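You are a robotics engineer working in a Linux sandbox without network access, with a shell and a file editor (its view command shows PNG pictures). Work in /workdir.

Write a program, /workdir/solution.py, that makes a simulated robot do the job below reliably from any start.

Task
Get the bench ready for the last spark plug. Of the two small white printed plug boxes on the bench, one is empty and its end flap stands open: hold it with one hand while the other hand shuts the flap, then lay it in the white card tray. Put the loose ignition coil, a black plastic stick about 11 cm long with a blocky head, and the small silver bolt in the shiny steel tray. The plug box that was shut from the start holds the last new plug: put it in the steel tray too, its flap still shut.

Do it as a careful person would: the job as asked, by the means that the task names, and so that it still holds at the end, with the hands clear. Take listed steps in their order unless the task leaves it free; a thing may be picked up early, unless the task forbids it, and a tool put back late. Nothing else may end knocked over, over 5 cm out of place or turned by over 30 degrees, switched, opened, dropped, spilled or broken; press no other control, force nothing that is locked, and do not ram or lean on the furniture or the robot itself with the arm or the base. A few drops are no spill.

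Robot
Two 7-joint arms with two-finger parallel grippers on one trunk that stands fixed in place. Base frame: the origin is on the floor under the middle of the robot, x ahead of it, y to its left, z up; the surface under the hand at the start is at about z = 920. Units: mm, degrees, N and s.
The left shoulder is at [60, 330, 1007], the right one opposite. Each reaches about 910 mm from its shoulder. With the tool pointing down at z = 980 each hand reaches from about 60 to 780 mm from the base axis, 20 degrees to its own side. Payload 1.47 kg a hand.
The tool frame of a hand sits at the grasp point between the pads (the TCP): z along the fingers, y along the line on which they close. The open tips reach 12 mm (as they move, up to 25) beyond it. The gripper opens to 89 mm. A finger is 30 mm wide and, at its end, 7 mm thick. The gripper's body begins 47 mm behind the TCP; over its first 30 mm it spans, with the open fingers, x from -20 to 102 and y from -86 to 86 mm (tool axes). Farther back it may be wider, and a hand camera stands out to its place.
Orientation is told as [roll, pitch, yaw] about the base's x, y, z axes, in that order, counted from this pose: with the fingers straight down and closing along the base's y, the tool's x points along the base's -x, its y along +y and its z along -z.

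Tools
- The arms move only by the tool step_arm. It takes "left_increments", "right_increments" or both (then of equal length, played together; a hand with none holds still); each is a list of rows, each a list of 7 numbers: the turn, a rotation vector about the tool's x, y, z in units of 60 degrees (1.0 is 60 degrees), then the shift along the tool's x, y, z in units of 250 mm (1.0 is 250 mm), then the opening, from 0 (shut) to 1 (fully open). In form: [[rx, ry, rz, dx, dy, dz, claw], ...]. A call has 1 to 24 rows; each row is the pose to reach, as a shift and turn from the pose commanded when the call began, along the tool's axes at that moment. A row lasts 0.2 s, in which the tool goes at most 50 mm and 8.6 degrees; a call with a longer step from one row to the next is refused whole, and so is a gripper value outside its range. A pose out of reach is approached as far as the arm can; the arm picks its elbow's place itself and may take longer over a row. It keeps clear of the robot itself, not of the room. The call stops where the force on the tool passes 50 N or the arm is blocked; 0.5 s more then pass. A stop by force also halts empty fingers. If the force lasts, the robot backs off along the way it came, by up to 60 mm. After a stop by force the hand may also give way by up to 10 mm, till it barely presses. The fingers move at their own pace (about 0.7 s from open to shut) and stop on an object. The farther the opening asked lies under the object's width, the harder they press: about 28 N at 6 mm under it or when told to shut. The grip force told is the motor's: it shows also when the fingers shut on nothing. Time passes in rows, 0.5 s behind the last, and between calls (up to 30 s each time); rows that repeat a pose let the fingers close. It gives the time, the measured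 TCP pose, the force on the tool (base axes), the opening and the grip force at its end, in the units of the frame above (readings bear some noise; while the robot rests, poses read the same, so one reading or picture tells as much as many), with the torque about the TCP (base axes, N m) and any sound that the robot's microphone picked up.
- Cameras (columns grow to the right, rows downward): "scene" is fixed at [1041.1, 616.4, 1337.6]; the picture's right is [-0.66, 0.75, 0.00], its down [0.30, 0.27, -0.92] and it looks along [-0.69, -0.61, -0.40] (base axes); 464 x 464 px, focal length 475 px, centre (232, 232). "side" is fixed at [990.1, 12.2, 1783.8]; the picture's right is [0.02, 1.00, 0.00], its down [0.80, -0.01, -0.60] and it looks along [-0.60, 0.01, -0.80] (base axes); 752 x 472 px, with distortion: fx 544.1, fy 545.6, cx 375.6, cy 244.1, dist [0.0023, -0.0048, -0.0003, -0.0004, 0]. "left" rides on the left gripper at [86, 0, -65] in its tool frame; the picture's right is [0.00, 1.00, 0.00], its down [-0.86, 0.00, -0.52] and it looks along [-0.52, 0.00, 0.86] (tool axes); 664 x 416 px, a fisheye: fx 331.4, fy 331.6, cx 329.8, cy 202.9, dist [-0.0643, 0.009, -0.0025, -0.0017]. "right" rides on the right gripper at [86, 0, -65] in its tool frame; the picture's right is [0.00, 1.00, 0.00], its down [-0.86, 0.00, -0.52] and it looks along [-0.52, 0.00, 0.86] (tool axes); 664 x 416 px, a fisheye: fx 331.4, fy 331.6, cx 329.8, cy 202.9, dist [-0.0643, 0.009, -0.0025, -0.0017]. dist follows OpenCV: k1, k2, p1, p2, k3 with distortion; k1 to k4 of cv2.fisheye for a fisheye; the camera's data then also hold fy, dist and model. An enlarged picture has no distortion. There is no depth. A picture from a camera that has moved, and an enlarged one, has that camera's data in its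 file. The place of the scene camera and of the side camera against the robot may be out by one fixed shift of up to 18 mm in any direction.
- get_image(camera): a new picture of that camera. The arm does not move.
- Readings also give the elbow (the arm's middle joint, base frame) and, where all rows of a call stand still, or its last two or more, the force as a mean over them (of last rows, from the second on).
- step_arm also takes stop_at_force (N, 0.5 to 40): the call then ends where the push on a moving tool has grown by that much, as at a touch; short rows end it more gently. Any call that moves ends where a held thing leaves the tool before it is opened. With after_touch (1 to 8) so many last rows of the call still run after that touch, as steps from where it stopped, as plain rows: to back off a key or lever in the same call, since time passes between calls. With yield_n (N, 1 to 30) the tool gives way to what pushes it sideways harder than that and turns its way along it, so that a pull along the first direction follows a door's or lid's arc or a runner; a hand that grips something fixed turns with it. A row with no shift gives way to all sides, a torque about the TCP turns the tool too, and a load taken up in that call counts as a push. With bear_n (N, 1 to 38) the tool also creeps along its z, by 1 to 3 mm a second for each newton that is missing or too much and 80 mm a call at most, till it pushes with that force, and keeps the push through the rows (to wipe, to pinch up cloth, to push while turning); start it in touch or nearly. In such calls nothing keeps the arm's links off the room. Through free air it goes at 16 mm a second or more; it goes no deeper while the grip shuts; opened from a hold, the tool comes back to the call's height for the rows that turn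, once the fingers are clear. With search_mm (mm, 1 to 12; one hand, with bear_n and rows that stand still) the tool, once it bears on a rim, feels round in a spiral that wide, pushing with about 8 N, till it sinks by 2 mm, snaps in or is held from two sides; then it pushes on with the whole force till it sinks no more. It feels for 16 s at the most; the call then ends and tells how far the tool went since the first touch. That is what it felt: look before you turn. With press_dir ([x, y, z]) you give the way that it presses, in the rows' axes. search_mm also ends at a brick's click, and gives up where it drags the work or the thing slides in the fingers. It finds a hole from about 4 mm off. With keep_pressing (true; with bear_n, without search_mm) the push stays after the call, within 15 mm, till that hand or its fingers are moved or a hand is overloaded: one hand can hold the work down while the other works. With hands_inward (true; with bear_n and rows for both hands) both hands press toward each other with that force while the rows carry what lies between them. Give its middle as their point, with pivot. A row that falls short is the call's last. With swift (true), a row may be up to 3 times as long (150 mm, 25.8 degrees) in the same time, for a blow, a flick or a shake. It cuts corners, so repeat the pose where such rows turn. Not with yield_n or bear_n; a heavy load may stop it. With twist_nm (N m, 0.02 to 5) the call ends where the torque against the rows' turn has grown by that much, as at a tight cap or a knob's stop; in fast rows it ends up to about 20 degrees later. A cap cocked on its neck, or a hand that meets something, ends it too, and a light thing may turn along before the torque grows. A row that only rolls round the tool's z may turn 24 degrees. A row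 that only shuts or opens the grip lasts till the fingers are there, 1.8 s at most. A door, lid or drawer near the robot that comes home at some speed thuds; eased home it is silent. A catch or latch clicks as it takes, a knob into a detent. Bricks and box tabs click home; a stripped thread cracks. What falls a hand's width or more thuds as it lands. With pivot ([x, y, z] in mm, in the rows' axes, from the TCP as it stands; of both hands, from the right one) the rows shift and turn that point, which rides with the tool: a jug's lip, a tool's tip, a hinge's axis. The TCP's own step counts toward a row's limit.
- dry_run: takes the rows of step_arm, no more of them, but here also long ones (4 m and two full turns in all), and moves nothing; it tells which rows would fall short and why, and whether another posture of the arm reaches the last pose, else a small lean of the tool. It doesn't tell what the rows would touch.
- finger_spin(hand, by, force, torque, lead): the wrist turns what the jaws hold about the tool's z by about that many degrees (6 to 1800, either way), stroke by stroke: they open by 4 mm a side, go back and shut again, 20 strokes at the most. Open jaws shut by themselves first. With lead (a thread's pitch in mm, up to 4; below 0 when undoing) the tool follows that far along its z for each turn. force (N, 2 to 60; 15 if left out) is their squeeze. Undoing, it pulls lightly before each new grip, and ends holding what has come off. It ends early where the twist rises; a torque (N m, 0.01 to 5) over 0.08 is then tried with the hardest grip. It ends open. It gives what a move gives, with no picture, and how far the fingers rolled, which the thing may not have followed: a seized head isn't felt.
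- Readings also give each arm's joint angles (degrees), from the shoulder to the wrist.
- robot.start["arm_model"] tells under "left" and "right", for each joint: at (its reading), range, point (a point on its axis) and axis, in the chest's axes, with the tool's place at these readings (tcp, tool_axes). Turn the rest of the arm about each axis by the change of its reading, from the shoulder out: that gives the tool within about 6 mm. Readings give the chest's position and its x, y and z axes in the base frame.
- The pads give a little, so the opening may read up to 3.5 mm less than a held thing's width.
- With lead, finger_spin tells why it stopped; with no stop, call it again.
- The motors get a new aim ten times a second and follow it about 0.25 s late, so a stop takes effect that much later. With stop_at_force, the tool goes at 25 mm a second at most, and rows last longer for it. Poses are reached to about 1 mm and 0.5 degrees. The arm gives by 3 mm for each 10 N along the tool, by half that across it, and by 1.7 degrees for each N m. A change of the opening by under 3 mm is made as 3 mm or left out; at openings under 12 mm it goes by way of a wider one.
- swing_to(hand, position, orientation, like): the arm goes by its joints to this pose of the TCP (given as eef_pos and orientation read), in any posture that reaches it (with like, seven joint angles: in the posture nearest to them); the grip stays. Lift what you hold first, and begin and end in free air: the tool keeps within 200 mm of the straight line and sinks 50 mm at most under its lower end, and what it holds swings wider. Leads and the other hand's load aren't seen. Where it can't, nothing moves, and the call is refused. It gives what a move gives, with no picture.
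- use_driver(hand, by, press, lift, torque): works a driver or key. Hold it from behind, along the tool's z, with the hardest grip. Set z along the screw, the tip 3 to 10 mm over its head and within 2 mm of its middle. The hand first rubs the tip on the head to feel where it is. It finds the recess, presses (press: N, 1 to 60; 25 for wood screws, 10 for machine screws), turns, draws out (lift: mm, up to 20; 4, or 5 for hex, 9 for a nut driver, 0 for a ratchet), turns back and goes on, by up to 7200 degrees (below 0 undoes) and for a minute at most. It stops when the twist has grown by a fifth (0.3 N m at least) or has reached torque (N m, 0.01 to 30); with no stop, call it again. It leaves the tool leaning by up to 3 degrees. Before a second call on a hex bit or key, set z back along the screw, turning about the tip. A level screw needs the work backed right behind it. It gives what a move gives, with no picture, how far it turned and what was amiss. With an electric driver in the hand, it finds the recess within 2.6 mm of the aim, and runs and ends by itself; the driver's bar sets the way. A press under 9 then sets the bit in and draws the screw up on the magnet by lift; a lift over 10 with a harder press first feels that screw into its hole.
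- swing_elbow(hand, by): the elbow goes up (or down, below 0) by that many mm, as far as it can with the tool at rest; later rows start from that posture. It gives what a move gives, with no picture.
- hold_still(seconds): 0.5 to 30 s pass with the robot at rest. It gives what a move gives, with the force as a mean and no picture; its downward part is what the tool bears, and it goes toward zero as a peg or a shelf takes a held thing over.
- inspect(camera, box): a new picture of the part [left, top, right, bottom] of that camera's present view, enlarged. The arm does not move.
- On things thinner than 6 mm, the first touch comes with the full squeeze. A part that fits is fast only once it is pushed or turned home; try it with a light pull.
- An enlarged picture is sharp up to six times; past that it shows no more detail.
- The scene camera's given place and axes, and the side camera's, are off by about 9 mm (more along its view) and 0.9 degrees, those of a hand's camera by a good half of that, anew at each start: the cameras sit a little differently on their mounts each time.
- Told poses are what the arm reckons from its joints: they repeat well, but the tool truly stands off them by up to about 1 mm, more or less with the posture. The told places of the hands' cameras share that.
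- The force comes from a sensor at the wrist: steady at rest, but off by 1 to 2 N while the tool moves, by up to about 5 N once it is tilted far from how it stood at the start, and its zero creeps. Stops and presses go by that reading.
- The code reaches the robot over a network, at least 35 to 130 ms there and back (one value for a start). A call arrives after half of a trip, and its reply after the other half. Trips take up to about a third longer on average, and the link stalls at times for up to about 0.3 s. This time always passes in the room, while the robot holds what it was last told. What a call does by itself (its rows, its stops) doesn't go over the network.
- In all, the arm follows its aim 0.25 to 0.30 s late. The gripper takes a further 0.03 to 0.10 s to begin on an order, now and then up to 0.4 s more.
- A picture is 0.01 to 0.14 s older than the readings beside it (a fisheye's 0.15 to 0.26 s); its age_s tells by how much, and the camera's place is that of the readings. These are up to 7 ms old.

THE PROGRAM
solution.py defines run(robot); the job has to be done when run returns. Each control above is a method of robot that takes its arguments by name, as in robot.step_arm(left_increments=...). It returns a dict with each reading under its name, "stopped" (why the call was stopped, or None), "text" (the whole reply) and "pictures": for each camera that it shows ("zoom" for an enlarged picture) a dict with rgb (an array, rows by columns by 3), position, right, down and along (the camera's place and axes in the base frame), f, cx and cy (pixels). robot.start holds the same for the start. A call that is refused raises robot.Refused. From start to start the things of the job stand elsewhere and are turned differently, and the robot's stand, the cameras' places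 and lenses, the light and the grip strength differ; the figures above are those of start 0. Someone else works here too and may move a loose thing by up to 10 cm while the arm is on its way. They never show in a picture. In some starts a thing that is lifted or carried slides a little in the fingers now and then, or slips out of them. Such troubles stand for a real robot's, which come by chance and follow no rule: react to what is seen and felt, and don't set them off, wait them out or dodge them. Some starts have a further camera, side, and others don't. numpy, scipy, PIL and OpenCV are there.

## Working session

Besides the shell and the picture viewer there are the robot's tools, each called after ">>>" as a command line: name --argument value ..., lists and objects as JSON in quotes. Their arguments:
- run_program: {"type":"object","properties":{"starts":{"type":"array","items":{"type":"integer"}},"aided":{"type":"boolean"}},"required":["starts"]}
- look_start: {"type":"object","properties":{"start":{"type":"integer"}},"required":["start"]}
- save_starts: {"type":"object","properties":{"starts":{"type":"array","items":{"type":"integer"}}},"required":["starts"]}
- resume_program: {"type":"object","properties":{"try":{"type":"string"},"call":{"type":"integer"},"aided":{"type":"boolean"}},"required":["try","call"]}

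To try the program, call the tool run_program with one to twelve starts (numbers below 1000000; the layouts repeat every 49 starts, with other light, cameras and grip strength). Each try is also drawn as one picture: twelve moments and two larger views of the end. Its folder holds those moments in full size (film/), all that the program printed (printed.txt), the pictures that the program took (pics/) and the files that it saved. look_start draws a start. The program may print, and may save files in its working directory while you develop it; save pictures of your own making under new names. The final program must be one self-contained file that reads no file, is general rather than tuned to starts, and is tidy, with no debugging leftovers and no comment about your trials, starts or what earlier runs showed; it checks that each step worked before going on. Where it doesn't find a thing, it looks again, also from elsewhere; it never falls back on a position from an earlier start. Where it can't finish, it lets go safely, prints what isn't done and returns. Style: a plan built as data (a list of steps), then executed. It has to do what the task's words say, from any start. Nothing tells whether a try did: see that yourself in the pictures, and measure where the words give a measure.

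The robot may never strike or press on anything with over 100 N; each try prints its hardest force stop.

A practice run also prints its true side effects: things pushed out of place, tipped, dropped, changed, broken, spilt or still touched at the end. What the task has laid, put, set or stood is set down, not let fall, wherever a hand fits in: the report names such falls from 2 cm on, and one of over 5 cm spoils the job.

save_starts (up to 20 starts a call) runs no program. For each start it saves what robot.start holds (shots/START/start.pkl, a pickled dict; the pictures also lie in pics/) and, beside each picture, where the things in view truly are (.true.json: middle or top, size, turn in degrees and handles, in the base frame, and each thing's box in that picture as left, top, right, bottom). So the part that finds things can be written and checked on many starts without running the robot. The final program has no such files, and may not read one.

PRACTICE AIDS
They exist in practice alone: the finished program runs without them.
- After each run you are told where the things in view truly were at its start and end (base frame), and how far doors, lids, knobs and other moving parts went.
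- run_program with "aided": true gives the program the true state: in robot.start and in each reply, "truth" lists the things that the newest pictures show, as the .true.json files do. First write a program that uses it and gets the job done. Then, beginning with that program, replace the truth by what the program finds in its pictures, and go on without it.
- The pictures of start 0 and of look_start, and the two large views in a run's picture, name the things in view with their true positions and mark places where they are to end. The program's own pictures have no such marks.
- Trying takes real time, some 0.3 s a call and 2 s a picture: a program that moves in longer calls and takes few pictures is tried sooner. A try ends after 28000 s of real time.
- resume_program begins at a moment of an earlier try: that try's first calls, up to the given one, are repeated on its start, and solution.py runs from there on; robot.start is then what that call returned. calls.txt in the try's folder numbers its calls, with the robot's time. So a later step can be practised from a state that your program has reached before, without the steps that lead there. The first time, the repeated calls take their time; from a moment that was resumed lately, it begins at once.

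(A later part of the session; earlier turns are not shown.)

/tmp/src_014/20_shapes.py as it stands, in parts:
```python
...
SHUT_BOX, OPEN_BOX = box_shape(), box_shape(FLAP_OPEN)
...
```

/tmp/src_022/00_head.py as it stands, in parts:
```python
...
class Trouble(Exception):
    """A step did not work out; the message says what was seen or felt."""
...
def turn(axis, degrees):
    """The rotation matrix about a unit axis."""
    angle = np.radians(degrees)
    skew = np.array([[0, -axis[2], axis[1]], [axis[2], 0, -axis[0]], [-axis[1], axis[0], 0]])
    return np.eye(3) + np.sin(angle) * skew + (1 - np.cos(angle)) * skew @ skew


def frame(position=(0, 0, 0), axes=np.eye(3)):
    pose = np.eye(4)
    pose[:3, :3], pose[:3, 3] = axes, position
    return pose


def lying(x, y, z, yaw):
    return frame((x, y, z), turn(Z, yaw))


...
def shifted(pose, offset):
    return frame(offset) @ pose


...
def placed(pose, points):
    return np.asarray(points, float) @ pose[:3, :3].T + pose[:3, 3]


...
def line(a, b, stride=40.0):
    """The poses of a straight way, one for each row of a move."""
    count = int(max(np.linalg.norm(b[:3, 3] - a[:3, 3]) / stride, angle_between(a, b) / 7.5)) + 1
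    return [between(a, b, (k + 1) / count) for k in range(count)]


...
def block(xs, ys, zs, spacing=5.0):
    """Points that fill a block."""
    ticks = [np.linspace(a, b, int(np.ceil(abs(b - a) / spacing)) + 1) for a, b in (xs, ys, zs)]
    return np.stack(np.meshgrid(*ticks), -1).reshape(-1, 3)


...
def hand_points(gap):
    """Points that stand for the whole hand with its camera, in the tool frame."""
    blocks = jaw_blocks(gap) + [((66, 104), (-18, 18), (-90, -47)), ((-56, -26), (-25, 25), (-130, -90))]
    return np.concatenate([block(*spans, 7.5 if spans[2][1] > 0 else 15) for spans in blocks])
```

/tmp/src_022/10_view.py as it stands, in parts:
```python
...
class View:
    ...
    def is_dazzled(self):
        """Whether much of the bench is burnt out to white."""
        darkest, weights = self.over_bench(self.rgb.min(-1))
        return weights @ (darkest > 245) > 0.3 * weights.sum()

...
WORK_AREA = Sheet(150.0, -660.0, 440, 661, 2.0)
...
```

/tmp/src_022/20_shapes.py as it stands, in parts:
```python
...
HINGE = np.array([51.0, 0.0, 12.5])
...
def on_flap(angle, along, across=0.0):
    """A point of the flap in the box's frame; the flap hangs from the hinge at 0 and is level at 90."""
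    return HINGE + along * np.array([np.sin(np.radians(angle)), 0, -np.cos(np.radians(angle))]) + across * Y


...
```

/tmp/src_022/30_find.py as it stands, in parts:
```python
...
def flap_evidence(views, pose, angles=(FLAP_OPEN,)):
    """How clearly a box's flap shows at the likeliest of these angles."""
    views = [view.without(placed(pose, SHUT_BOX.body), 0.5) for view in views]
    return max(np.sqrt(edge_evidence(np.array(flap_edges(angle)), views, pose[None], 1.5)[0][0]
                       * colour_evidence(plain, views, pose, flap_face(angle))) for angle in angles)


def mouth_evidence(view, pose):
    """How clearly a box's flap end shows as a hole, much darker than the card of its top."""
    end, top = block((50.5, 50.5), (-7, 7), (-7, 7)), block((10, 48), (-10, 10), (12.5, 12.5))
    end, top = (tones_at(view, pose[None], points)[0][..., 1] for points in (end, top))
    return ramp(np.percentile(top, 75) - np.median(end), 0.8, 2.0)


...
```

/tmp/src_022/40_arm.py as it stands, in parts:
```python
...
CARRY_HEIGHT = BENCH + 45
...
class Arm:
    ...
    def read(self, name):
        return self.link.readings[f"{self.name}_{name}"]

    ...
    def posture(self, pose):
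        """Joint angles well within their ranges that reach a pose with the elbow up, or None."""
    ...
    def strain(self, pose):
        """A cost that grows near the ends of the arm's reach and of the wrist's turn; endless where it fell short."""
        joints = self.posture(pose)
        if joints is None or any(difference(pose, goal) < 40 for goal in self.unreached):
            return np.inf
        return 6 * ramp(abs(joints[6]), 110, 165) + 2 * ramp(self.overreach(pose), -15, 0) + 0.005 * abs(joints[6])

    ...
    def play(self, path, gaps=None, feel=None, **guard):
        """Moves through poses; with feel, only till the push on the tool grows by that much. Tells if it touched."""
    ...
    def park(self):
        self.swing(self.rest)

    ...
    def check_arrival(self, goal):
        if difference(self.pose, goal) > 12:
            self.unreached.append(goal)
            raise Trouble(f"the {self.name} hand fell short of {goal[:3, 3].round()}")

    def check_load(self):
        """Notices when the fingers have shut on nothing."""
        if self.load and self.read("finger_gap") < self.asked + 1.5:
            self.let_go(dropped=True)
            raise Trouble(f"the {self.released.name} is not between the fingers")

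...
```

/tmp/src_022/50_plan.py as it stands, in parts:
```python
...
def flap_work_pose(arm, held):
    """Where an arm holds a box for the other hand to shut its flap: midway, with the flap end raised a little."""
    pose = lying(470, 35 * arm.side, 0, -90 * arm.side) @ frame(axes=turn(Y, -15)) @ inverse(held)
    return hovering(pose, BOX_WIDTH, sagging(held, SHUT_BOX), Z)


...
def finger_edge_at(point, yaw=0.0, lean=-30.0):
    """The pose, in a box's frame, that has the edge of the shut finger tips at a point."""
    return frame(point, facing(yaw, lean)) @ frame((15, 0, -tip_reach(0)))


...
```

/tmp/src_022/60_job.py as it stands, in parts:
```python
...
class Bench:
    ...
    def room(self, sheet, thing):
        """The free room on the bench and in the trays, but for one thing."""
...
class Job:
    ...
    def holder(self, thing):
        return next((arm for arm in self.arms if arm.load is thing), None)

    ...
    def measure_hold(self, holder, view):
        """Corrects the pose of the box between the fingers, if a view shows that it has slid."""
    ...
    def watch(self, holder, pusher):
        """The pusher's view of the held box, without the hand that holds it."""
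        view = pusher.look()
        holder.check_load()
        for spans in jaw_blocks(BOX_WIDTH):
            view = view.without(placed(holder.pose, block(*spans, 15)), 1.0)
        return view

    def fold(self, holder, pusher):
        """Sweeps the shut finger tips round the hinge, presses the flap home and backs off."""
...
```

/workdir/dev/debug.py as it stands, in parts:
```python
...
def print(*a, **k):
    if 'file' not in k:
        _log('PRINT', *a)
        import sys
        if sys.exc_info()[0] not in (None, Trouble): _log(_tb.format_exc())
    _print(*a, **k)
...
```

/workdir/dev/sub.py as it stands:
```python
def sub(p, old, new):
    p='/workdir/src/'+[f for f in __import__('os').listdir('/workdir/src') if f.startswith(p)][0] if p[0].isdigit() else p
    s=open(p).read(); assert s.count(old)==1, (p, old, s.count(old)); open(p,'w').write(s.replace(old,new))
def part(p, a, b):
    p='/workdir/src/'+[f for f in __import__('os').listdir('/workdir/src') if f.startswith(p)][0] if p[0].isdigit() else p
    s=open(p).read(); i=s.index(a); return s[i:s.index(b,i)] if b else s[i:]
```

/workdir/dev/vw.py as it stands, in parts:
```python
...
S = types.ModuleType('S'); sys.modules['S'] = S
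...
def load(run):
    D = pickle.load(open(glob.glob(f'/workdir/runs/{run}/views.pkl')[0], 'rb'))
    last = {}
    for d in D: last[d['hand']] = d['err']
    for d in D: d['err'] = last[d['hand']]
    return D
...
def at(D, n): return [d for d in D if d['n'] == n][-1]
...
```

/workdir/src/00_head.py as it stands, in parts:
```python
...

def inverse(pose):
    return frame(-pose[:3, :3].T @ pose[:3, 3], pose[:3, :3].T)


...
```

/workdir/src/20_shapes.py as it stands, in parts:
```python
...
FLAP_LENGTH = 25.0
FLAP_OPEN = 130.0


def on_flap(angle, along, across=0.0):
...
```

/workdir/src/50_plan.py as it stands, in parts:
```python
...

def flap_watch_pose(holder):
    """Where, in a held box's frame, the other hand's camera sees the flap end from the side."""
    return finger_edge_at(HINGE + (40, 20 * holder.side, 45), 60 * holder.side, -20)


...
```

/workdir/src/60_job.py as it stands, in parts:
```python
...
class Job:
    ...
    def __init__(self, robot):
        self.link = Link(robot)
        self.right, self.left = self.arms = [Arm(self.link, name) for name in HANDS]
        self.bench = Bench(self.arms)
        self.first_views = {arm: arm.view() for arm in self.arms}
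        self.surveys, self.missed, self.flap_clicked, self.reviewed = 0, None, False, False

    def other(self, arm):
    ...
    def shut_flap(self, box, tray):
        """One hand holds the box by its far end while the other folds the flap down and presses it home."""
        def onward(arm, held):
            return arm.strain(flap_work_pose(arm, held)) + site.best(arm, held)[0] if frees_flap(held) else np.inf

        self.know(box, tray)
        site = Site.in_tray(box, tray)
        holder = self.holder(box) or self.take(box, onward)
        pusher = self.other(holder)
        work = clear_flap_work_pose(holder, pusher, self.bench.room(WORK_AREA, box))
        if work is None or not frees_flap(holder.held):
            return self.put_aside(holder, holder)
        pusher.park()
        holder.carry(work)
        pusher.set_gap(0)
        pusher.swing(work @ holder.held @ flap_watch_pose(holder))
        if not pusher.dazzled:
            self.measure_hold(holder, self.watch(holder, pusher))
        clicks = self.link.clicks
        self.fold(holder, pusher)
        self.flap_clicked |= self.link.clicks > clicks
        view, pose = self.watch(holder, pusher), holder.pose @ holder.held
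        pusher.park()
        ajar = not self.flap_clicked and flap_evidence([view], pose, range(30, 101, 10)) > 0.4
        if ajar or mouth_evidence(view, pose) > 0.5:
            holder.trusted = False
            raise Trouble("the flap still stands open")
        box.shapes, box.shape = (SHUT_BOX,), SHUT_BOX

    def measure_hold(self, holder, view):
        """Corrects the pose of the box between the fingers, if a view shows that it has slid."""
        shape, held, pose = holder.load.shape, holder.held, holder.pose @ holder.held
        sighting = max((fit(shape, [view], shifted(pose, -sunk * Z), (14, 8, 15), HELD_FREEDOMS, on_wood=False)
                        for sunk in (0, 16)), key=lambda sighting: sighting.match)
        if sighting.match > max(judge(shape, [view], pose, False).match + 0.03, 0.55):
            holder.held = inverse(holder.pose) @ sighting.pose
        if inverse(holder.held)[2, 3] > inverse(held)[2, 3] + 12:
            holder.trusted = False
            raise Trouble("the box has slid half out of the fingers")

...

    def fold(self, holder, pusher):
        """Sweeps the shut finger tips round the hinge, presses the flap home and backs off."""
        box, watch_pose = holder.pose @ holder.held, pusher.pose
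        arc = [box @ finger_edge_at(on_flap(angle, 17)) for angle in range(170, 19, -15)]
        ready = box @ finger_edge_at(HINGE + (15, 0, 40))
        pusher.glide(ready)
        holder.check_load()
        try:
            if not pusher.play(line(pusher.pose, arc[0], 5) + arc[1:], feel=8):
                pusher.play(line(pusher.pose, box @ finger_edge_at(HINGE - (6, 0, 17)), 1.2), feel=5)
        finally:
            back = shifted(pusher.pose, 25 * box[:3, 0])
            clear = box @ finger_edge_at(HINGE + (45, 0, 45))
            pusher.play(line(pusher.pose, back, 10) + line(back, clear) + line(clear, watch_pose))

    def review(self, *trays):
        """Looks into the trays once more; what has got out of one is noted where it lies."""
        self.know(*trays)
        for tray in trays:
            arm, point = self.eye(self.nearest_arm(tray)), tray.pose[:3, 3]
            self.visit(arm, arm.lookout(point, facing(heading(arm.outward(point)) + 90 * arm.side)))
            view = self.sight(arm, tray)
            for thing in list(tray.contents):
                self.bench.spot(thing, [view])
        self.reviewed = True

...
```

View /tmp/m.png

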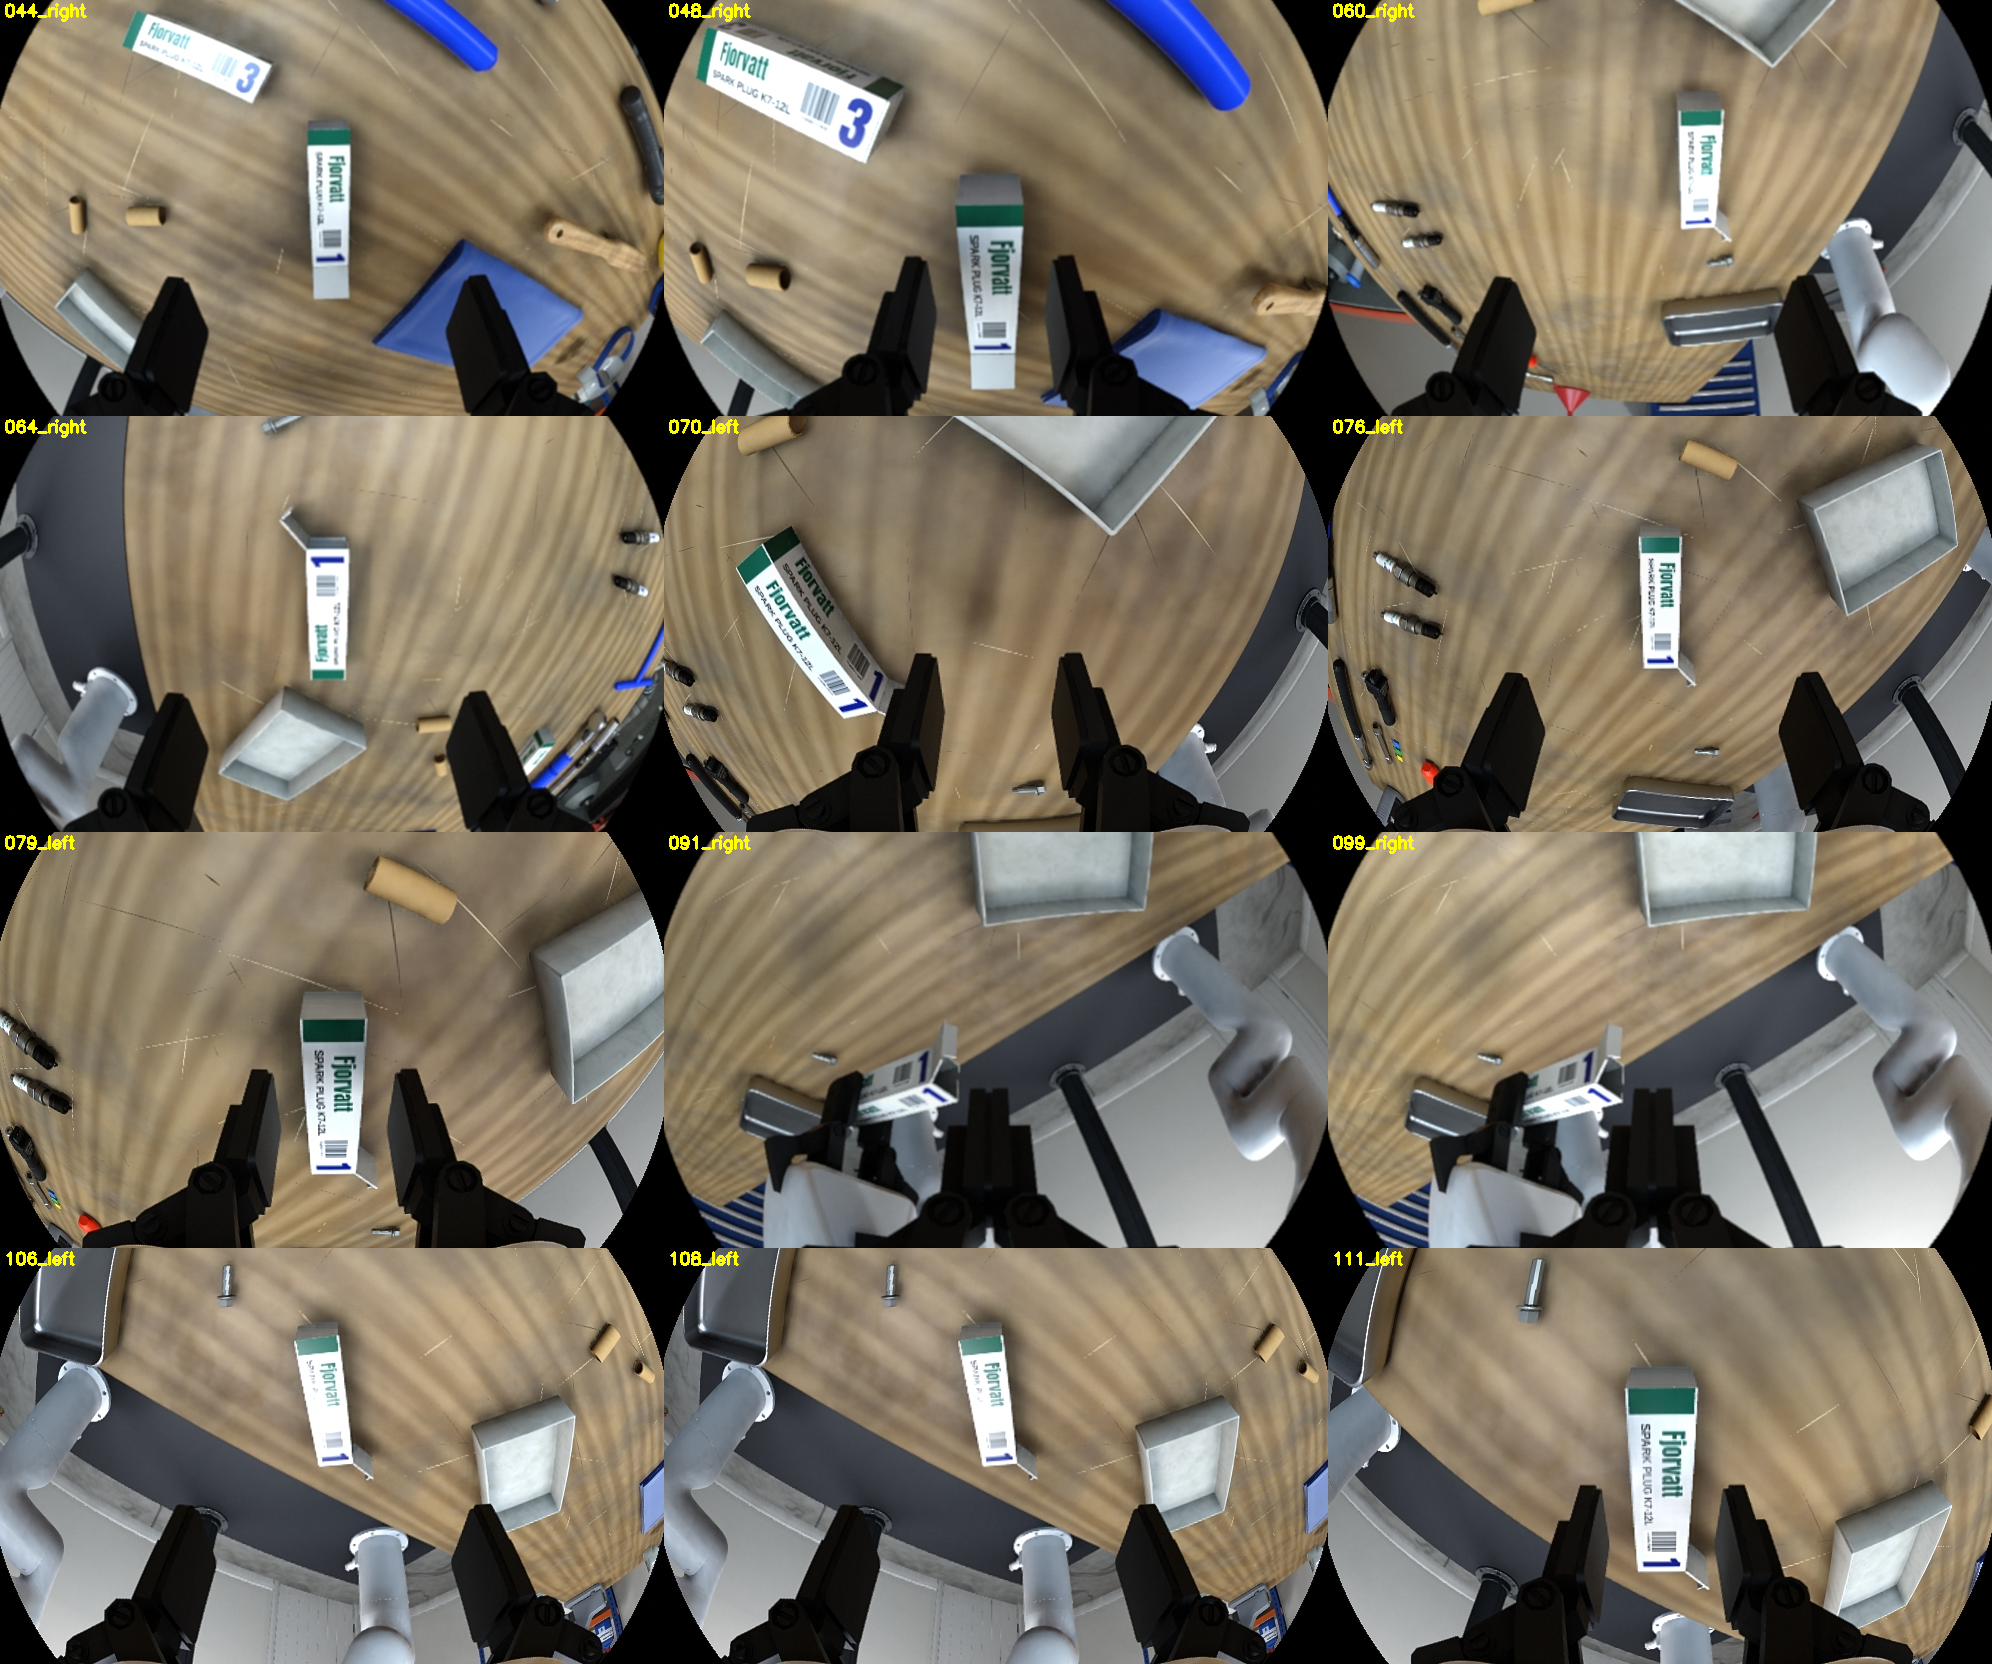

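```bash
cd /workdir && cat src/40_arm.py; cat dev/inject.py | head -80; cat dev/sub.py
```

```text
# ---------------------------------------------------------------- the arms

FULL_GAP = 89.0
CARRY_HEIGHT = BENCH + 45
LOOKOUT_HEIGHT = BENCH + 150
WRIST_BEHIND, WRIST_ASIDE, STRETCH = 247.0, 76.0, 638.0


def hovering(pose, gap, load=np.empty((0, 3)), way=None):
    """A pose, drawn back along the fingers or along a way till the hand and a load's points are at carrying height."""
    way = pose[:3, 2] if way is None else way
    lowest = placed(pose, np.r_[hand_points(gap), load])[:, 2].min()
    return shifted(pose, way * (CARRY_HEIGHT - lowest) / way[2])


def sagging(held, shape):
    """The points of a held thing in the tool frame, as low as it may come to hang if it slides in the fingers."""
    return placed(held, shape.body) + (0 if shape.small else 35) * Z


class Link:
    """The robot's controls, and the newest of each reading."""

    def __init__(self, robot):
        self.robot, self.readings, self.clicks = robot, robot.start, 0

    def call(self, control, **arguments):
        try:
            reply = getattr(self.robot, control)(**arguments)
        except self.robot.Refused as refusal:
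            raise Trouble(f"the robot refused {control} ({refusal})") from None
        self.readings = {**self.readings, **reply}
        self.clicks += "click" in str(reply.get("heard"))
        return reply


class Arm:
    """One arm: its geometry, its moves, its camera and what it holds."""

    def __init__(self, link, name):
        self.link, self.name, self.side = link, name, 1 if name == "left" else -1
        model = link.readings["arm_model"][name]
        chest = frame(link.readings["chest position"], np.array(link.readings["chest axes"]).T)
        self.zero = np.array(model["at"])
        self.limits = np.array(model["range"])
        self.points = placed(chest, model["point"])
        self.axes = unit(np.array(model["axis"]) @ chest[:3, :3].T)
        self.tool = chest @ frame(model["tcp"], Rotation.from_matrix(np.transpose(model["tool_axes"])).as_matrix())
        self.shoulder = self.points[0]
        self.rest = frame((330, 500 * self.side, BENCH + 300), facing(30 * self.side))
        self.mount_error = np.eye(4)
        self.asked = FULL_GAP
        self.load = self.held = self.released = None
        self.trusted, self.surprises, self.unreached = False, 0, []
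        self.dazzled = self.view().is_dazzled()

    def read(self, name):
        return self.link.readings[f"{self.name}_{name}"]

    @property
    def pose(self):
        axes = Rotation.from_euler("xyz", self.read("orientation"), degrees=True).as_matrix() @ facing(180)
        return frame(self.read("eef_pos"), axes)

    def outward(self, point):
        return unit((point - self.shoulder) * (1, 1, 0))

    def wrist(self, pose):
        outward, along = self.outward(pose[:3, 3]), pose[:3, 2]
        return pose[:3, 3] - WRIST_BEHIND * along - WRIST_ASIDE * unit(outward - along * (outward @ along))

    def overreach(self, pose):
        """By how much the wrist would be too far from the shoulder."""
        return np.linalg.norm(self.wrist(pose) - self.shoulder) - STRETCH

    def forward(self, joints):
        """The tool's pose at these joint angles, and a point and the axis of each joint."""
        moved, points, axes = np.eye(4), [], []
        for point, axis, angle in zip(self.points, self.axes, joints - self.zero):
            points.append(placed(moved, point))
            axes.append(moved[:3, :3] @ axis)
            spin = turn(axis, angle)
            moved = moved @ frame(point - spin @ point, spin)
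        return moved @ self.tool, np.array(points), np.array(axes)

    def posture(self, pose):
        """Joint angles well within their ranges that reach a pose with the elbow up, or None."""
        other_shoulder = self.shoulder * (1, -1, 1)
        if self.overreach(pose) > 0 or np.linalg.norm((self.wrist(pose) - other_shoulder)[:2]) < 230:
            return None
        joints = np.array([heading(self.outward(pose[:3, 3])) * self.axes[0, 2], 10, 0, 80, 0, 80, 0])
        now, _, axes = self.forward(joints)
        joints[6] = axes[6, 2] * (heading(pose[:3, 0]) - heading(now[:3, 0]))
        untwist = np.array([0, 0, 0.03, 0, 0.015, 0, 0]) ** 2
        for _ in range(40):
            now, points, axes = self.forward(joints)
            error = np.r_[pose[:3, 3] - now[:3, 3], 5 * rotvec(pose[:3, :3] @ now[:3, :3].T)]
            slopes = np.r_[np.radians(np.cross(axes, now[:3, 3] - points)).T, 5 * axes.T]
            damping = np.diag(untwist + 1e-3 + 5e-5 * min(error @ error, 1e4))
            step = np.linalg.solve(slopes.T @ slopes + damping, slopes.T @ error - untwist * joints)
            joints = joints + step * min(1, 20 / np.abs(step).max())
            if np.linalg.norm(error) < 0.3:
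                break
        joints[6] = (joints[6] + 180) % 360 - 180
        within = (joints > self.limits[:, 0] + 12) & (joints < self.limits[:, 1] - 12)
        return joints if np.linalg.norm(error) < 1 and within.all() and abs(joints[2]) < 40 else None

    def required_posture(self, pose):
        joints = self.posture(pose)
        if joints is None:
            raise Trouble(f"the {self.name} hand cannot reach {pose[:3, 3].round()}")
        return joints

    def strain(self, pose):
        """A cost that grows near the ends of the arm's reach and of the wrist's turn; endless where it fell short."""
        joints = self.posture(pose)
        if joints is None or any(difference(pose, goal) < 40 for goal in self.unreached):
            return np.inf
        return 6 * ramp(abs(joints[6]), 110, 165) + 2 * ramp(self.overreach(pose), -15, 0) + 0.005 * abs(joints[6])

    def lookout(self, point, axes, height=LOOKOUT_HEIGHT):
        """A pose that points at a place from a height, as near to these axes as the arm can take."""
        tangent = np.cross(self.outward(point), Z)
        for yaw, tilt in product((0, 15, -15, 45, -45, 180), range(0, 50, 5)):
            turned = turn(tangent, tilt) @ turn(Z, yaw) @ axes
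            pose = frame(point + turned[:, 2] * (height - point[2]) / turned[2, 2], turned)
            if turned[2, 2] < -0.5 and self.strain(pose) < np.inf:
                return pose
        raise Trouble(f"the {self.name} hand cannot look at {point.round()}")

    def load_points(self):
        """Points that stand for the load in the tool frame, with more room under one that is not held as thought."""
        return sagging(self.held, self.load.shape) + 20 * Z * (not self.trusted) if self.load else np.empty((0, 3))

    def load_body(self):
        return placed(self.pose @ self.held, self.load.shape.body)

    def above(self, pose, way=None):
        """Where the hand, as it is now, hovers over a pose."""
        return hovering(pose, self.load.width if self.load else round(self.asked), self.load_points(), way)

    def play(self, path, gaps=None, feel=None, **guard):
        """Moves through poses; with feel, only till the push on the tool grows by that much. Tells if it touched."""
        gaps = np.broadcast_to(self.asked if gaps is None else gaps, len(path))
        guard.update({"stop_at_force": feel} if feel else {})
        for first in range(0, len(path), 20):
            base = inverse(self.pose)
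            rows = [np.r_[rotvec((base @ pose)[:3, :3]) / 60, (base @ pose)[:3, 3] / 250, gap / FULL_GAP].tolist()
                    for pose, gap in zip(path[first:first + 20], gaps[first:])]
            stopped = self.link.call("step_arm", **{f"{self.name}_increments": rows}, **guard)["stopped"]
            self.asked = float(gaps[first + len(rows) - 1])
            self.check_load()
            if stopped and not feel:
                raise Trouble(f"the {self.name} arm stopped ({stopped})")
            if stopped:
                return True
        return False

    def glide(self, pose, gap=None, stride=40.0):
        self.play(line(self.pose, pose, stride), gap)
        self.check_arrival(pose)

    def set_gap(self, gap):
        if gap != self.asked:
            self.play([self.pose], gap)

    def carry(self, goal):
        """Goes to a pose no lower than the carrying height, turning the way round that the wrist allows."""
        if difference(self.pose, goal) < 25:
            return self.glide(goal)
        start, joints = self.pose, self.required_posture(goal)
        yaws = [heading(self.forward(on_way)[0][:3, 0]) for on_way in np.linspace(self.read("joint angles"), joints, 9)]
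        yaw = np.diff(np.unwrap(yaws, period=360)).sum()
        unturned = frame(goal[:3, 3], turn(Z, -yaw) @ goal[:3, :3])
        length, angle = np.linalg.norm(goal[:3, 3] - start[:3, 3]), abs(yaw) + angle_between(start, unturned)
        count = int(max(length / 30, angle / 7))
        outline, path = np.r_[hand_points(round(self.asked)), self.load_points()], [start]
        for share in np.arange(not self.load, count + 1) / (count + 1):
            pose = between(start, unturned, share)
            pose[:3, :3] = turn(Z, share * yaw) @ pose[:3, :3]
            pose[2, 3] += max(CARRY_HEIGHT - placed(pose, outline)[:, 2].min(), 0)
            pose[:3, 3] -= 1.1 * max(self.overreach(pose), 0) * self.outward(pose[:3, 3])
            path += line(path[-1], pose, 45)
        self.play(path[1:] + line(path[-1], goal, 45))
        self.check_arrival(goal)

    def rise(self):
        """Draws the hand back along its fingers, and up to where it can swing freely."""
        pose = self.pose
        if pose[2, 3] < LOOKOUT_HEIGHT - 15:
            hover = max(self.above(pose), pose, key=lambda p: p[2, 3])
            below = hover[:3, 3] + hover[:3, 2] * (BENCH + 12 - hover[2, 3]) / hover[2, 2]
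            self.play(line(pose, hover, 20) + line(hover, self.lookout(below, hover[:3, :3])))

    def swing(self, goal):
        """Takes the empty hand through free air to a pose, and the arm into its best posture there."""
        if difference(self.pose, goal) < 3:
            return
        self.rise()
        joints = self.required_posture(goal)
        angles = Rotation.from_matrix(goal[:3, :3] @ facing(180)).as_euler("xyz", degrees=True)
        try:
            self.link.call("swing_to", hand=self.name, position=goal[:3, 3].tolist(), orientation=angles.tolist(),
                           like=joints.tolist())
        except Trouble:
            self.carry(goal)
        self.check_arrival(goal)

    def park(self):
        self.swing(self.rest)

    def view(self):
        """The newest picture of this hand's camera."""
        return View(self.link.readings["pictures"][self.name], self.pose, self.read("finger_gap"), self.mount_error)

    def look(self):
        self.link.call("hold_still", seconds=0.5)
        self.link.call("get_image", camera=self.name)
        self.check_load()
        return self.view()

    def check_arrival(self, goal):
        if difference(self.pose, goal) > 12:
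            self.unreached.append(goal)
            raise Trouble(f"the {self.name} hand fell short of {goal[:3, 3].round()}")

    def check_load(self):
        """Notices when the fingers have shut on nothing."""
        if self.load and self.read("finger_gap") < self.asked + 1.5:
            self.let_go(dropped=True)
            raise Trouble(f"the {self.released.name} is not between the fingers")

    def let_go(self, dropped=False):
        """Notes that the load should now lie under where it was held."""
        thing = self.load
        thing.pose = levelled(self.pose @ self.held, BENCH + thing.shape.rest)
        thing.fell_at = thing.pose if dropped else None
        self.released, self.load, self.held = thing, None, None



# ---- DEV: drop each thing once in an awkward place
_done = set(); _set_down = Job.set_down
_MODES = {'empty box': ['beside', 'across', 'skewrim', 'none'], 'coil': ['across', 'diag', 'beside', 'wall'], 'bolt': ['beside', 'rim', 'card', 'beside'], 'full box': ['ontop', 'beside', 'across', 'skewrim']}
def _iset(self, arm, pose, *a):
    thing = arm.load; name = thing.name; tray = self.bench.things['card tray' if name == 'empty box' else 'steel tray']
    st = self.link.robot.start
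    mode = _MODES[name][int(abs(st['right_eef_pos'][0] * 10 + st['left_eef_pos'][1] * 10)) % 4]
    if name in _done or a or mode == 'none' or tray.depth((pose @ arm.held)[:3, 3]) < 0:
        return _set_down(self, arm, pose, *a)
    _done.add(name)
    local = inverse(tray.pose) @ pose @ arm.held; yaw = heading(local[:3, 0]); half = tray.shape.outline[:, 1].max()
    side = np.sign(placed(inverse(tray.pose), arm.shoulder)[1]); w = {'coil': 16, 'bolt': 7}.get(name, 13)
    if mode == 'beside': p = tray.pose @ lying(0, side * (half + w + 2), 0, yaw + 90 * (name == 'bolt'))
    if mode == 'across': p = tray.pose @ lying(25, side * (half + 10), 0, yaw + 70)
    if mode == 'skewrim': p = tray.pose @ lying(0, side * (half - 6), 0, yaw + 25)
    if mode == 'rim': p = tray.pose @ lying(0, side * half, 0, yaw)
    if mode == 'diag': p = tray.pose @ lying(0, 0, 0, yaw + 35)
    if mode == 'wall': p = tray.pose @ lying(local[0, 3], np.sign(local[1, 3]) * (half - 21), 0, yaw)
    if mode == 'ontop': p = tray.pose @ lying(0, -np.sign(local[1, 3]) * 25, 0, yaw + 8)
    if mode == 'card':
        c = self.bench.things['card tray']; p = c.pose @ lying(20, 27, 0, 30)
    p[2, 3] = BENCH + 12
    goals = [arm.above(p @ lying(0, 0, 0, f) @ inverse(arm.held), Z) for f in (0, 180)]
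    goal = min(goals, key=lambda g: arm.strain(g) + 0.01 * angle_between(arm.pose, g))
    if arm.posture(goal) is None: return _set_down(self, arm, pose, *a)
    arm.carry(goal); g = arm.asked / FULL_GAP; key = arm.name + '_increments'
    self.link.call('step_arm', **{key: [[0] * 6 + [g + 0.3]] * 6})
    self.link.call('step_arm', **{key: [[0, 0, 0, 0, 0, -0.1, g + 0.3]]})
    self.link.call('step_arm', **{key: [[0] * 6 + [g]]})
    _log('INJECT', name, mode, _p(p)); arm.check_load()
Job.set_down = _iset
def sub(p, old, new):
    p='/workdir/src/'+[f for f in __import__('os').listdir('/workdir/src') if f.startswith(p)][0] if p[0].isdigit() else p
    s=open(p).read(); assert s.count(old)==1, (p, old, s.count(old)); open(p,'w').write(s.replace(old,new))
def part(p, a, b):
    p='/workdir/src/'+[f for f in __import__('os').listdir('/workdir/src') if f.startswith(p)][0] if p[0].isdigit() else p
    s=open(p).read(); i=s.index(a); return s[i:s.index(b,i)] if b else s[i:]
```

```bash
cd /workdir && for d in runs/022_* runs/024_* runs/025_*; do echo -n "$(basename $d): clicks $(grep -ci 'click' $d/log.txt) "; grep -E '\] (flap|mouth) ' $d/log.txt | awk '{for(i=1;i<=NF;i++) if($i=="flap"||$i=="mouth") printf "%s=%s ", $i, $(i+1)}'; echo; done; grep -i click runs/025_start170/log.txt | cut -c1-260
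```

```text
022_start140: clicks 1 flap=0.80 flap=0.03 mouth=0.00 
022_start141: clicks 1 flap=0.86 flap=0.09 mouth=0.00 
022_start142: clicks 1 flap=0.15 flap=0.81 flap=0.15 mouth=0.00 
022_start143: clicks 1 flap=0.12 flap=0.72 flap=0.12 mouth=0.00 
022_start144: clicks 1 flap=0.81 flap=0.02 mouth=0.00 
022_start145: clicks 1 flap=0.10 flap=0.68 flap=0.10 mouth=0.00 
022_start146: clicks 1 flap=0.07 flap=0.78 flap=0.07 mouth=0.00 
022_start147: clicks 1 flap=0.85 flap=0.03 mouth=0.00 
022_start148: clicks 1 flap=0.73 flap=0.03 mouth=0.00 
022_start149: clicks 1 flap=0.04 flap=0.80 flap=0.04 mouth=0.00 
022_start150: clicks 1 flap=0.82 flap=0.09 mouth=0.00 
022_start151: clicks 1 flap=0.07 flap=0.78 flap=0.07 mouth=0.00 
024_start152: clicks 1 flap=0.87 flap=0.12 mouth=0.00 
024_start153: clicks 1 flap=0.03 flap=0.82 flap=0.03 mouth=0.00 
024_start154: clicks 1 flap=0.83 flap=0.08 mouth=0.00 
024_start155: clicks 1 flap=0.82 flap=0.10 mouth=0.14 
024_start156: clicks 1 flap=0.03 flap=0.83 flap=0.03 mouth=0.00 
024_start157: clicks 1 flap=0.80 flap=0.10 mouth=0.00 
024_start158: clicks 1 flap=0.77 flap=0.09 mouth=0.00 
024_start159: clicks 1 flap=0.79 flap=0.10 mouth=0.00 
024_start160: clicks 1 flap=0.84 flap=0.03 mouth=0.00 
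024_start161: clicks 1 flap=0.86 flap=0.09 mouth=0.00 
024_start162: clicks 1 flap=0.86 flap=0.04 mouth=0.00 
024_start163: clicks 1 flap=0.82 flap=0.15 mouth=0.00 
025_start164: clicks 1 flap=0.04 flap=0.72 flap=0.04 mouth=0.00 
025_start165: clicks 1 flap=0.76 flap=0.05 mouth=0.00 
025_start166: clicks 1 flap=0.03 flap=0.78 flap=0.03 mouth=0.00 
025_start167: clicks 1 flap=0.78 flap=0.08 mouth=0.00 
025_start168: clicks 1 flap=0.86 flap=0.07 mouth=0.00 
025_start169: clicks 1 flap=0.12 flap=0.76 flap=0.12 mouth=0.00 
025_start170: clicks 1 flap=0.05 flap=0.81 flap=0.05 mouth=0.00 
025_start171: clicks 1 flap=0.86 flap=0.08 mouth=0.00 
025_start172: clicks 1 flap=0.84 flap=0.07 mouth=0.00 
025_start173: clicks 1 flap=0.10 flap=0.75 flap=0.10 mouth=0.00 
025_start174: clicks 1 flap=0.86 flap=0.08 mouth=0.00 
025_start176: clicks 1 flap=0.01 flap=0.78 flap=0.01 mouth=0.00 
[ 50 111.0]    step_ l 10 [430.0, 33.3, 1053.1] q [33, -8, 0, 114, 14, 66, 119] gap 0.0 22.2 F [0.5, 0.4, -0.2] STOP row 10 (left hand): the force on the tool changed by as muc click
```

```bash
cd /workdir && cat > /tmp/ed1.py <<'E'
exec(open('dev/sub.py').read())
sub('00', '''def inverse(pose):''', '''def rolled(pose, roll):
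    return pose @ frame(axes=turn(X, roll))


def inverse(pose):''')
sub('20', '''FLAP_OPEN = 130.0
''', '''FLAP_OPEN = 130.0
ROLLS = (0, 90, -90, 180)
''')
sub('50', part('50', 'def flap_watch_pose(holder):', None), '''def folding_pose(point, roll):
    """The pose, in a box's frame, that pushes at a point near the flap, when the hinge is rolled away from the top.

    A flap at the side is met with a corner of the finger tips, one underneath with the fingers nearly level.
    """
    return finger_edge_at(turn(X, roll) @ (point + 5 * Z * (abs(roll) == 90)), 0, -70 if roll == 180 else -30)


def flap_watch_pose(holder):
    """Where, in a held box's frame, the other hand's camera sees the flap end from the side."""
    return finger_edge_at(HINGE + (40, 20 * holder.side, 45), 60 * holder.side, -20)


def clear_flap_work_pose(holder, pusher, room, roll):
    """The holder's pose for the flap, shifted to over bare bench as far as both arms allow; None if they do not."""
    midway, shifts = flap_work_pose(holder, holder.held), block((-60, 120), (-180, 180), (0, 0), 20)
    box = midway @ holder.held
    pushes = [box @ folding_pose(HINGE + (0, 0, z), roll) for z in (-20, 45)] + [box @ flap_watch_pose(holder)]
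    shifts[:, 2] = max(CARRY_HEIGHT - min(placed(pose, hand_points(0))[:, 2].min() for pose in pushes), 0)
    clearances = room.at(shifts[:, None] + placed(box, OPEN_BOX.body)).min(1)
    for shift in shifts[np.argsort(np.maximum(40 - clearances, 0) + 0.1 * np.linalg.norm(shifts[:, :2], axis=1))]:
        work = shifted(midway, shift)
        if holder.posture(work) is not None and all(pusher.strain(shifted(pose, shift)) < 4 for pose in pushes):
            return work
    return None


''')
sub('60', '''        self.surveys, self.missed, self.flap_clicked, self.reviewed = 0, None, False, False
''', '''        self.surveys, self.missed, self.reviewed = 0, None, False
        self.hinge_roll, self.failed_folds = 0, Counter()
''')
sub('60', 'self.bench.room(WORK_AREA, box))\n        if work', 'self.bench.room(WORK_AREA, box), self.hinge_roll)\n        if work')
sub('60', part('60', '''        if not pusher.dazzled:
            self.measure_hold''', '    def measure_hold'), '''        views = [] if pusher.dazzled else [self.watch(holder, pusher)]
        for view in views:
            self.measure_hold(holder, view)
        if self.find_hinge(views, holder.pose @ holder.held):
            pusher.park()
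            raise Trouble("the box has rolled, so that its hinge is on another side")
        self.fold(holder, pusher, self.hinge_roll)
        view, pose = self.watch(holder, pusher), holder.pose @ holder.held
        pusher.park()
        if self.flap_seems_open(view, pose, pusher.dazzled):
            self.failed_folds[self.hinge_roll] += 1
            holder.trusted = False
            raise Trouble("the flap still stands open")
        box.shapes, box.shape = (SHUT_BOX,), SHUT_BOX

    def find_hinge(self, views, pose):
        """Notes how far the hinge has rolled from the top, as a fall may make it. Tells whether that is news."""
        def likelihood(roll):
            return flap_evidence(views, rolled(pose, roll)) - 0.001 * abs(roll) - 0.3 * self.failed_folds[roll]

        before, self.hinge_roll = self.hinge_roll, max(ROLLS, key=likelihood)
        return self.hinge_roll != before

    def flap_seems_open(self, view, pose, dazzled):
        """The mouth must not show; and unless the flap has clicked home, a good view must show no flap ajar."""
        return mouth_evidence(view, pose) > 0.5 or not self.link.clicks and (
            dazzled or any(flap_evidence([view], rolled(pose, roll), range(30, 131, 10)) > 0.4 for roll in ROLLS))

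''')
sub('60', part('60', '    def fold(self, holder, pusher):', '    def review'), '''    def fold(self, holder, pusher, roll):
        """Sweeps the shut finger tips round the hinge, presses the flap home and backs off."""
        box, watch_pose = holder.pose @ holder.held, pusher.pose
        arc = [box @ folding_pose(on_flap(angle, 17), roll) for angle in range(170, 19, -15)]
        clear, ready, home = (box @ folding_pose(HINGE + offset, roll)
                              for offset in ((45, 0, 45), (15, 0, 40), (-6, 0, -17)))
        pusher.play(line(watch_pose, clear, 20) + line(clear, ready))
        pusher.check_arrival(ready)
        holder.check_load()
        try:
            if not pusher.play(line(pusher.pose, arc[0], 5) + arc[1:], feel=8):
                pusher.play(line(pusher.pose, home, 1.2), feel=5)
        finally:
            back = shifted(pusher.pose, 25 * box[:3, 0])
            pusher.play(line(pusher.pose, back, 10) + line(back, clear) + line(clear, watch_pose))

''')
E
python3 /tmp/ed1.py && cat src/*.py | awk 'length>120' ; cat > /tmp/t1.py <<'E'
import sys; sys.path.insert(0,'dev')
from vw import *
import glob
for run in sorted(glob.glob('runs/02[245]_*')):
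    D = load(run.split('/')[1])
    log = open(run+'/log.txt').read()
    # watch views: gap 0, tag flap
    W=[i for i,d in enumerate(D) if d['gap']<2 and d['tag'] and 'flap' in d['tag']]
    print(run, [D[i]['n'] for i in W], [k for k in D[0].keys()] if run.endswith('140') else '')
E
python3 /tmp/t1.py | head -5; grep -n "held\|mouth" runs/022_start140/log.txt | cut -c1-250
```

```text
runs/022_start140 [48, 54] ['position', 'right', 'down', 'along', 'f', 'cx', 'cy', 'fy', 'dist', 'model', 'age_s', 'rgb', 'hand', 'n', 'tool', 'gap', 'truth', 'err', 'load', 'held', 'tag', 'known']
runs/022_start141 [48, 54] 
runs/022_start142 [68, 74] 
runs/022_start143 [50, 56] 
runs/022_start144 [59, 65] 
39:[ 48 112.1] held empty box nominal 0.79 (449.9,-14.5,1023.5 h90 pitch15 roll-0) fit 0.88 M0.70* e0.79 m0.35 in0.67 ar0.04 seen0.40 (449.9,-16.1,1023.1 h90 pitch15 roll-0) TAKEN 
45:[ 55 128.2] mouth 0.00 []
```

```bash
cd /workdir && cat > dev/hinge.py <<'E'
import sys; sys.path.insert(0,'dev')
from vw import *
import glob, re
def pose_of(t):
    x,y,z,h,p,r = map(float, t)
    return S.lying(x,y,z,h) @ S.frame(axes=S.turn(S.Y,-p))
for run in sorted(sum((glob.glob('runs/'+a) for a in sys.argv[1:]), [])):
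    try: D = load(run.split('/')[1])
    except Exception: continue
    for l in open(run+'/log.txt'):
        if '] held ' not in l: continue
        n=int(l[1:4]); ps=re.findall(r'\(([-\d.]+),([-\d.]+),([-\d.]+) h([-\d]+) pitch([-\d]+) roll([-\d]+)\)', l)
        pose=pose_of(ps[1] if 'TAKEN' in l else ps[0])
        v=view(at(D,n)); ev=[S.flap_evidence([v], S.rolled(pose,r)) for r in S.ROLLS]
        after=[d for d in D if d['n']>n and d['gap']<2][:1]
        ea=[S.flap_evidence([view(after[0])], S.rolled(pose,r), range(30,131,10)) for r in S.ROLLS] if after else []
        print(run[5:], n, np.round(ev,2), 'after', np.round(ea,2), 'DAZ' if v.is_dazzled() else '')
E
python3 dev/hinge.py '02[245]_*'
```

```text
022_start140 48 [0. 0. 0. 0.] after [0. 0. 0. 0.] 
022_start141 48 [0.   0.07 0.   0.  ] after [0.06 0.02 0.1  0.01] 
022_start142 68 [0.   0.   0.   0.06] after [0.   0.03 0.   0.06] 
022_start143 50 [0.   0.57 0.3  0.07] after [0.77 0.68 0.66 0.71] 
022_start144 59 [0.   0.68 0.13 0.54] after [0.42 0.75 0.58 0.61] 
022_start145 47 [0. 0. 0. 0.] after [0. 0. 0. 0.] 
022_start146 67 [0.   0.01 0.   0.04] after [0.01 0.03 0.02 0.05] 
022_start147 47 [0.43 0.09 0.14 0.07] after [0.06 0.1  0.01 0.08] 
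022_start148 47 [0.   0.   0.45 0.  ] after [0.43 0.24 0.58 0.37] 
022_start149 47 [0. 0. 0. 0.] after [0.02 0.   0.02 0.02] 
022_start150 47 [0.   0.   0.13 0.05] after [0.63 0.15 0.21 0.42] 
022_start151 47 [0.38 0.   0.   0.  ] after [0. 0. 0. 0.] 
024_start152 70 [0.   0.   0.   0.01] after [0.23 0.   0.   0.  ] 
024_start153 47 [0. 0. 0. 0.] after [0. 0. 0. 0.] 
024_start154 47 [0. 0. 0. 0.] after [0. 0. 0. 0.] 
024_start155 47 [0.3  0.   0.28 0.  ] after [0.   0.   0.31 0.  ] 
024_start156 48 [0.45 0.   0.17 0.  ] after [0. 0. 0. 0.] 
024_start157 47 [0.   0.   0.29 0.  ] after [0.44 0.08 0.28 0.05] 
024_start158 47 [0. 0. 0. 0.] after [0.   0.   0.07 0.  ] 
024_start159 48 [0.   0.   0.24 0.49] after [0.33 0.63 0.32 0.68] 
024_start160 47 [0. 0. 0. 0.] after [0.   0.02 0.   0.02] 
024_start161 48 [0. 0. 0. 0.] after [0. 0. 0. 0.] 
024_start162 48 [0. 0. 0. 0.] after [0. 0. 0. 0.] 
024_start163 65 [0.   0.   0.05 0.  ] after [0. 0. 0. 0.] 
025_start164 47 [0.   0.45 0.53 0.14] after [0.77 0.59 0.61 0.73] 
025_start165 47 [0.   0.03 0.   0.06] after [0.2  0.04 0.   0.06] 
025_start166 62 [0.   0.   0.42 0.  ] after [0.3  0.14 0.41 0.15] 
025_start167 48 [0. 0. 0. 0.] after [0. 0. 0. 0.] 
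025_start168 47 [0.   0.   0.15 0.33] after [0.37 0.29 0.39 0.35] 
025_start169 76 [0.   0.   0.27 0.03] after [0.4  0.3  0.65 0.24] 
025_start170 47 [0.   0.   0.   0.01] after [0.   0.   0.   0.01] 
025_start171 48 [0.   0.61 0.   0.  ] after [0.   0.51 0.   0.04] 
025_start172 47 [0.   0.02 0.   0.01] after [0.   0.03 0.   0.01] 
025_start173 49 [0. 0. 0. 0.] after [0. 0. 0. 0.] 
025_start174 48 [0. 0. 0. 0.] after [0.   0.   0.02 0.03] 
025_start176 48 [0.   0.09 0.15 0.27] after [0.44 0.54 0.44 0.56] 
```

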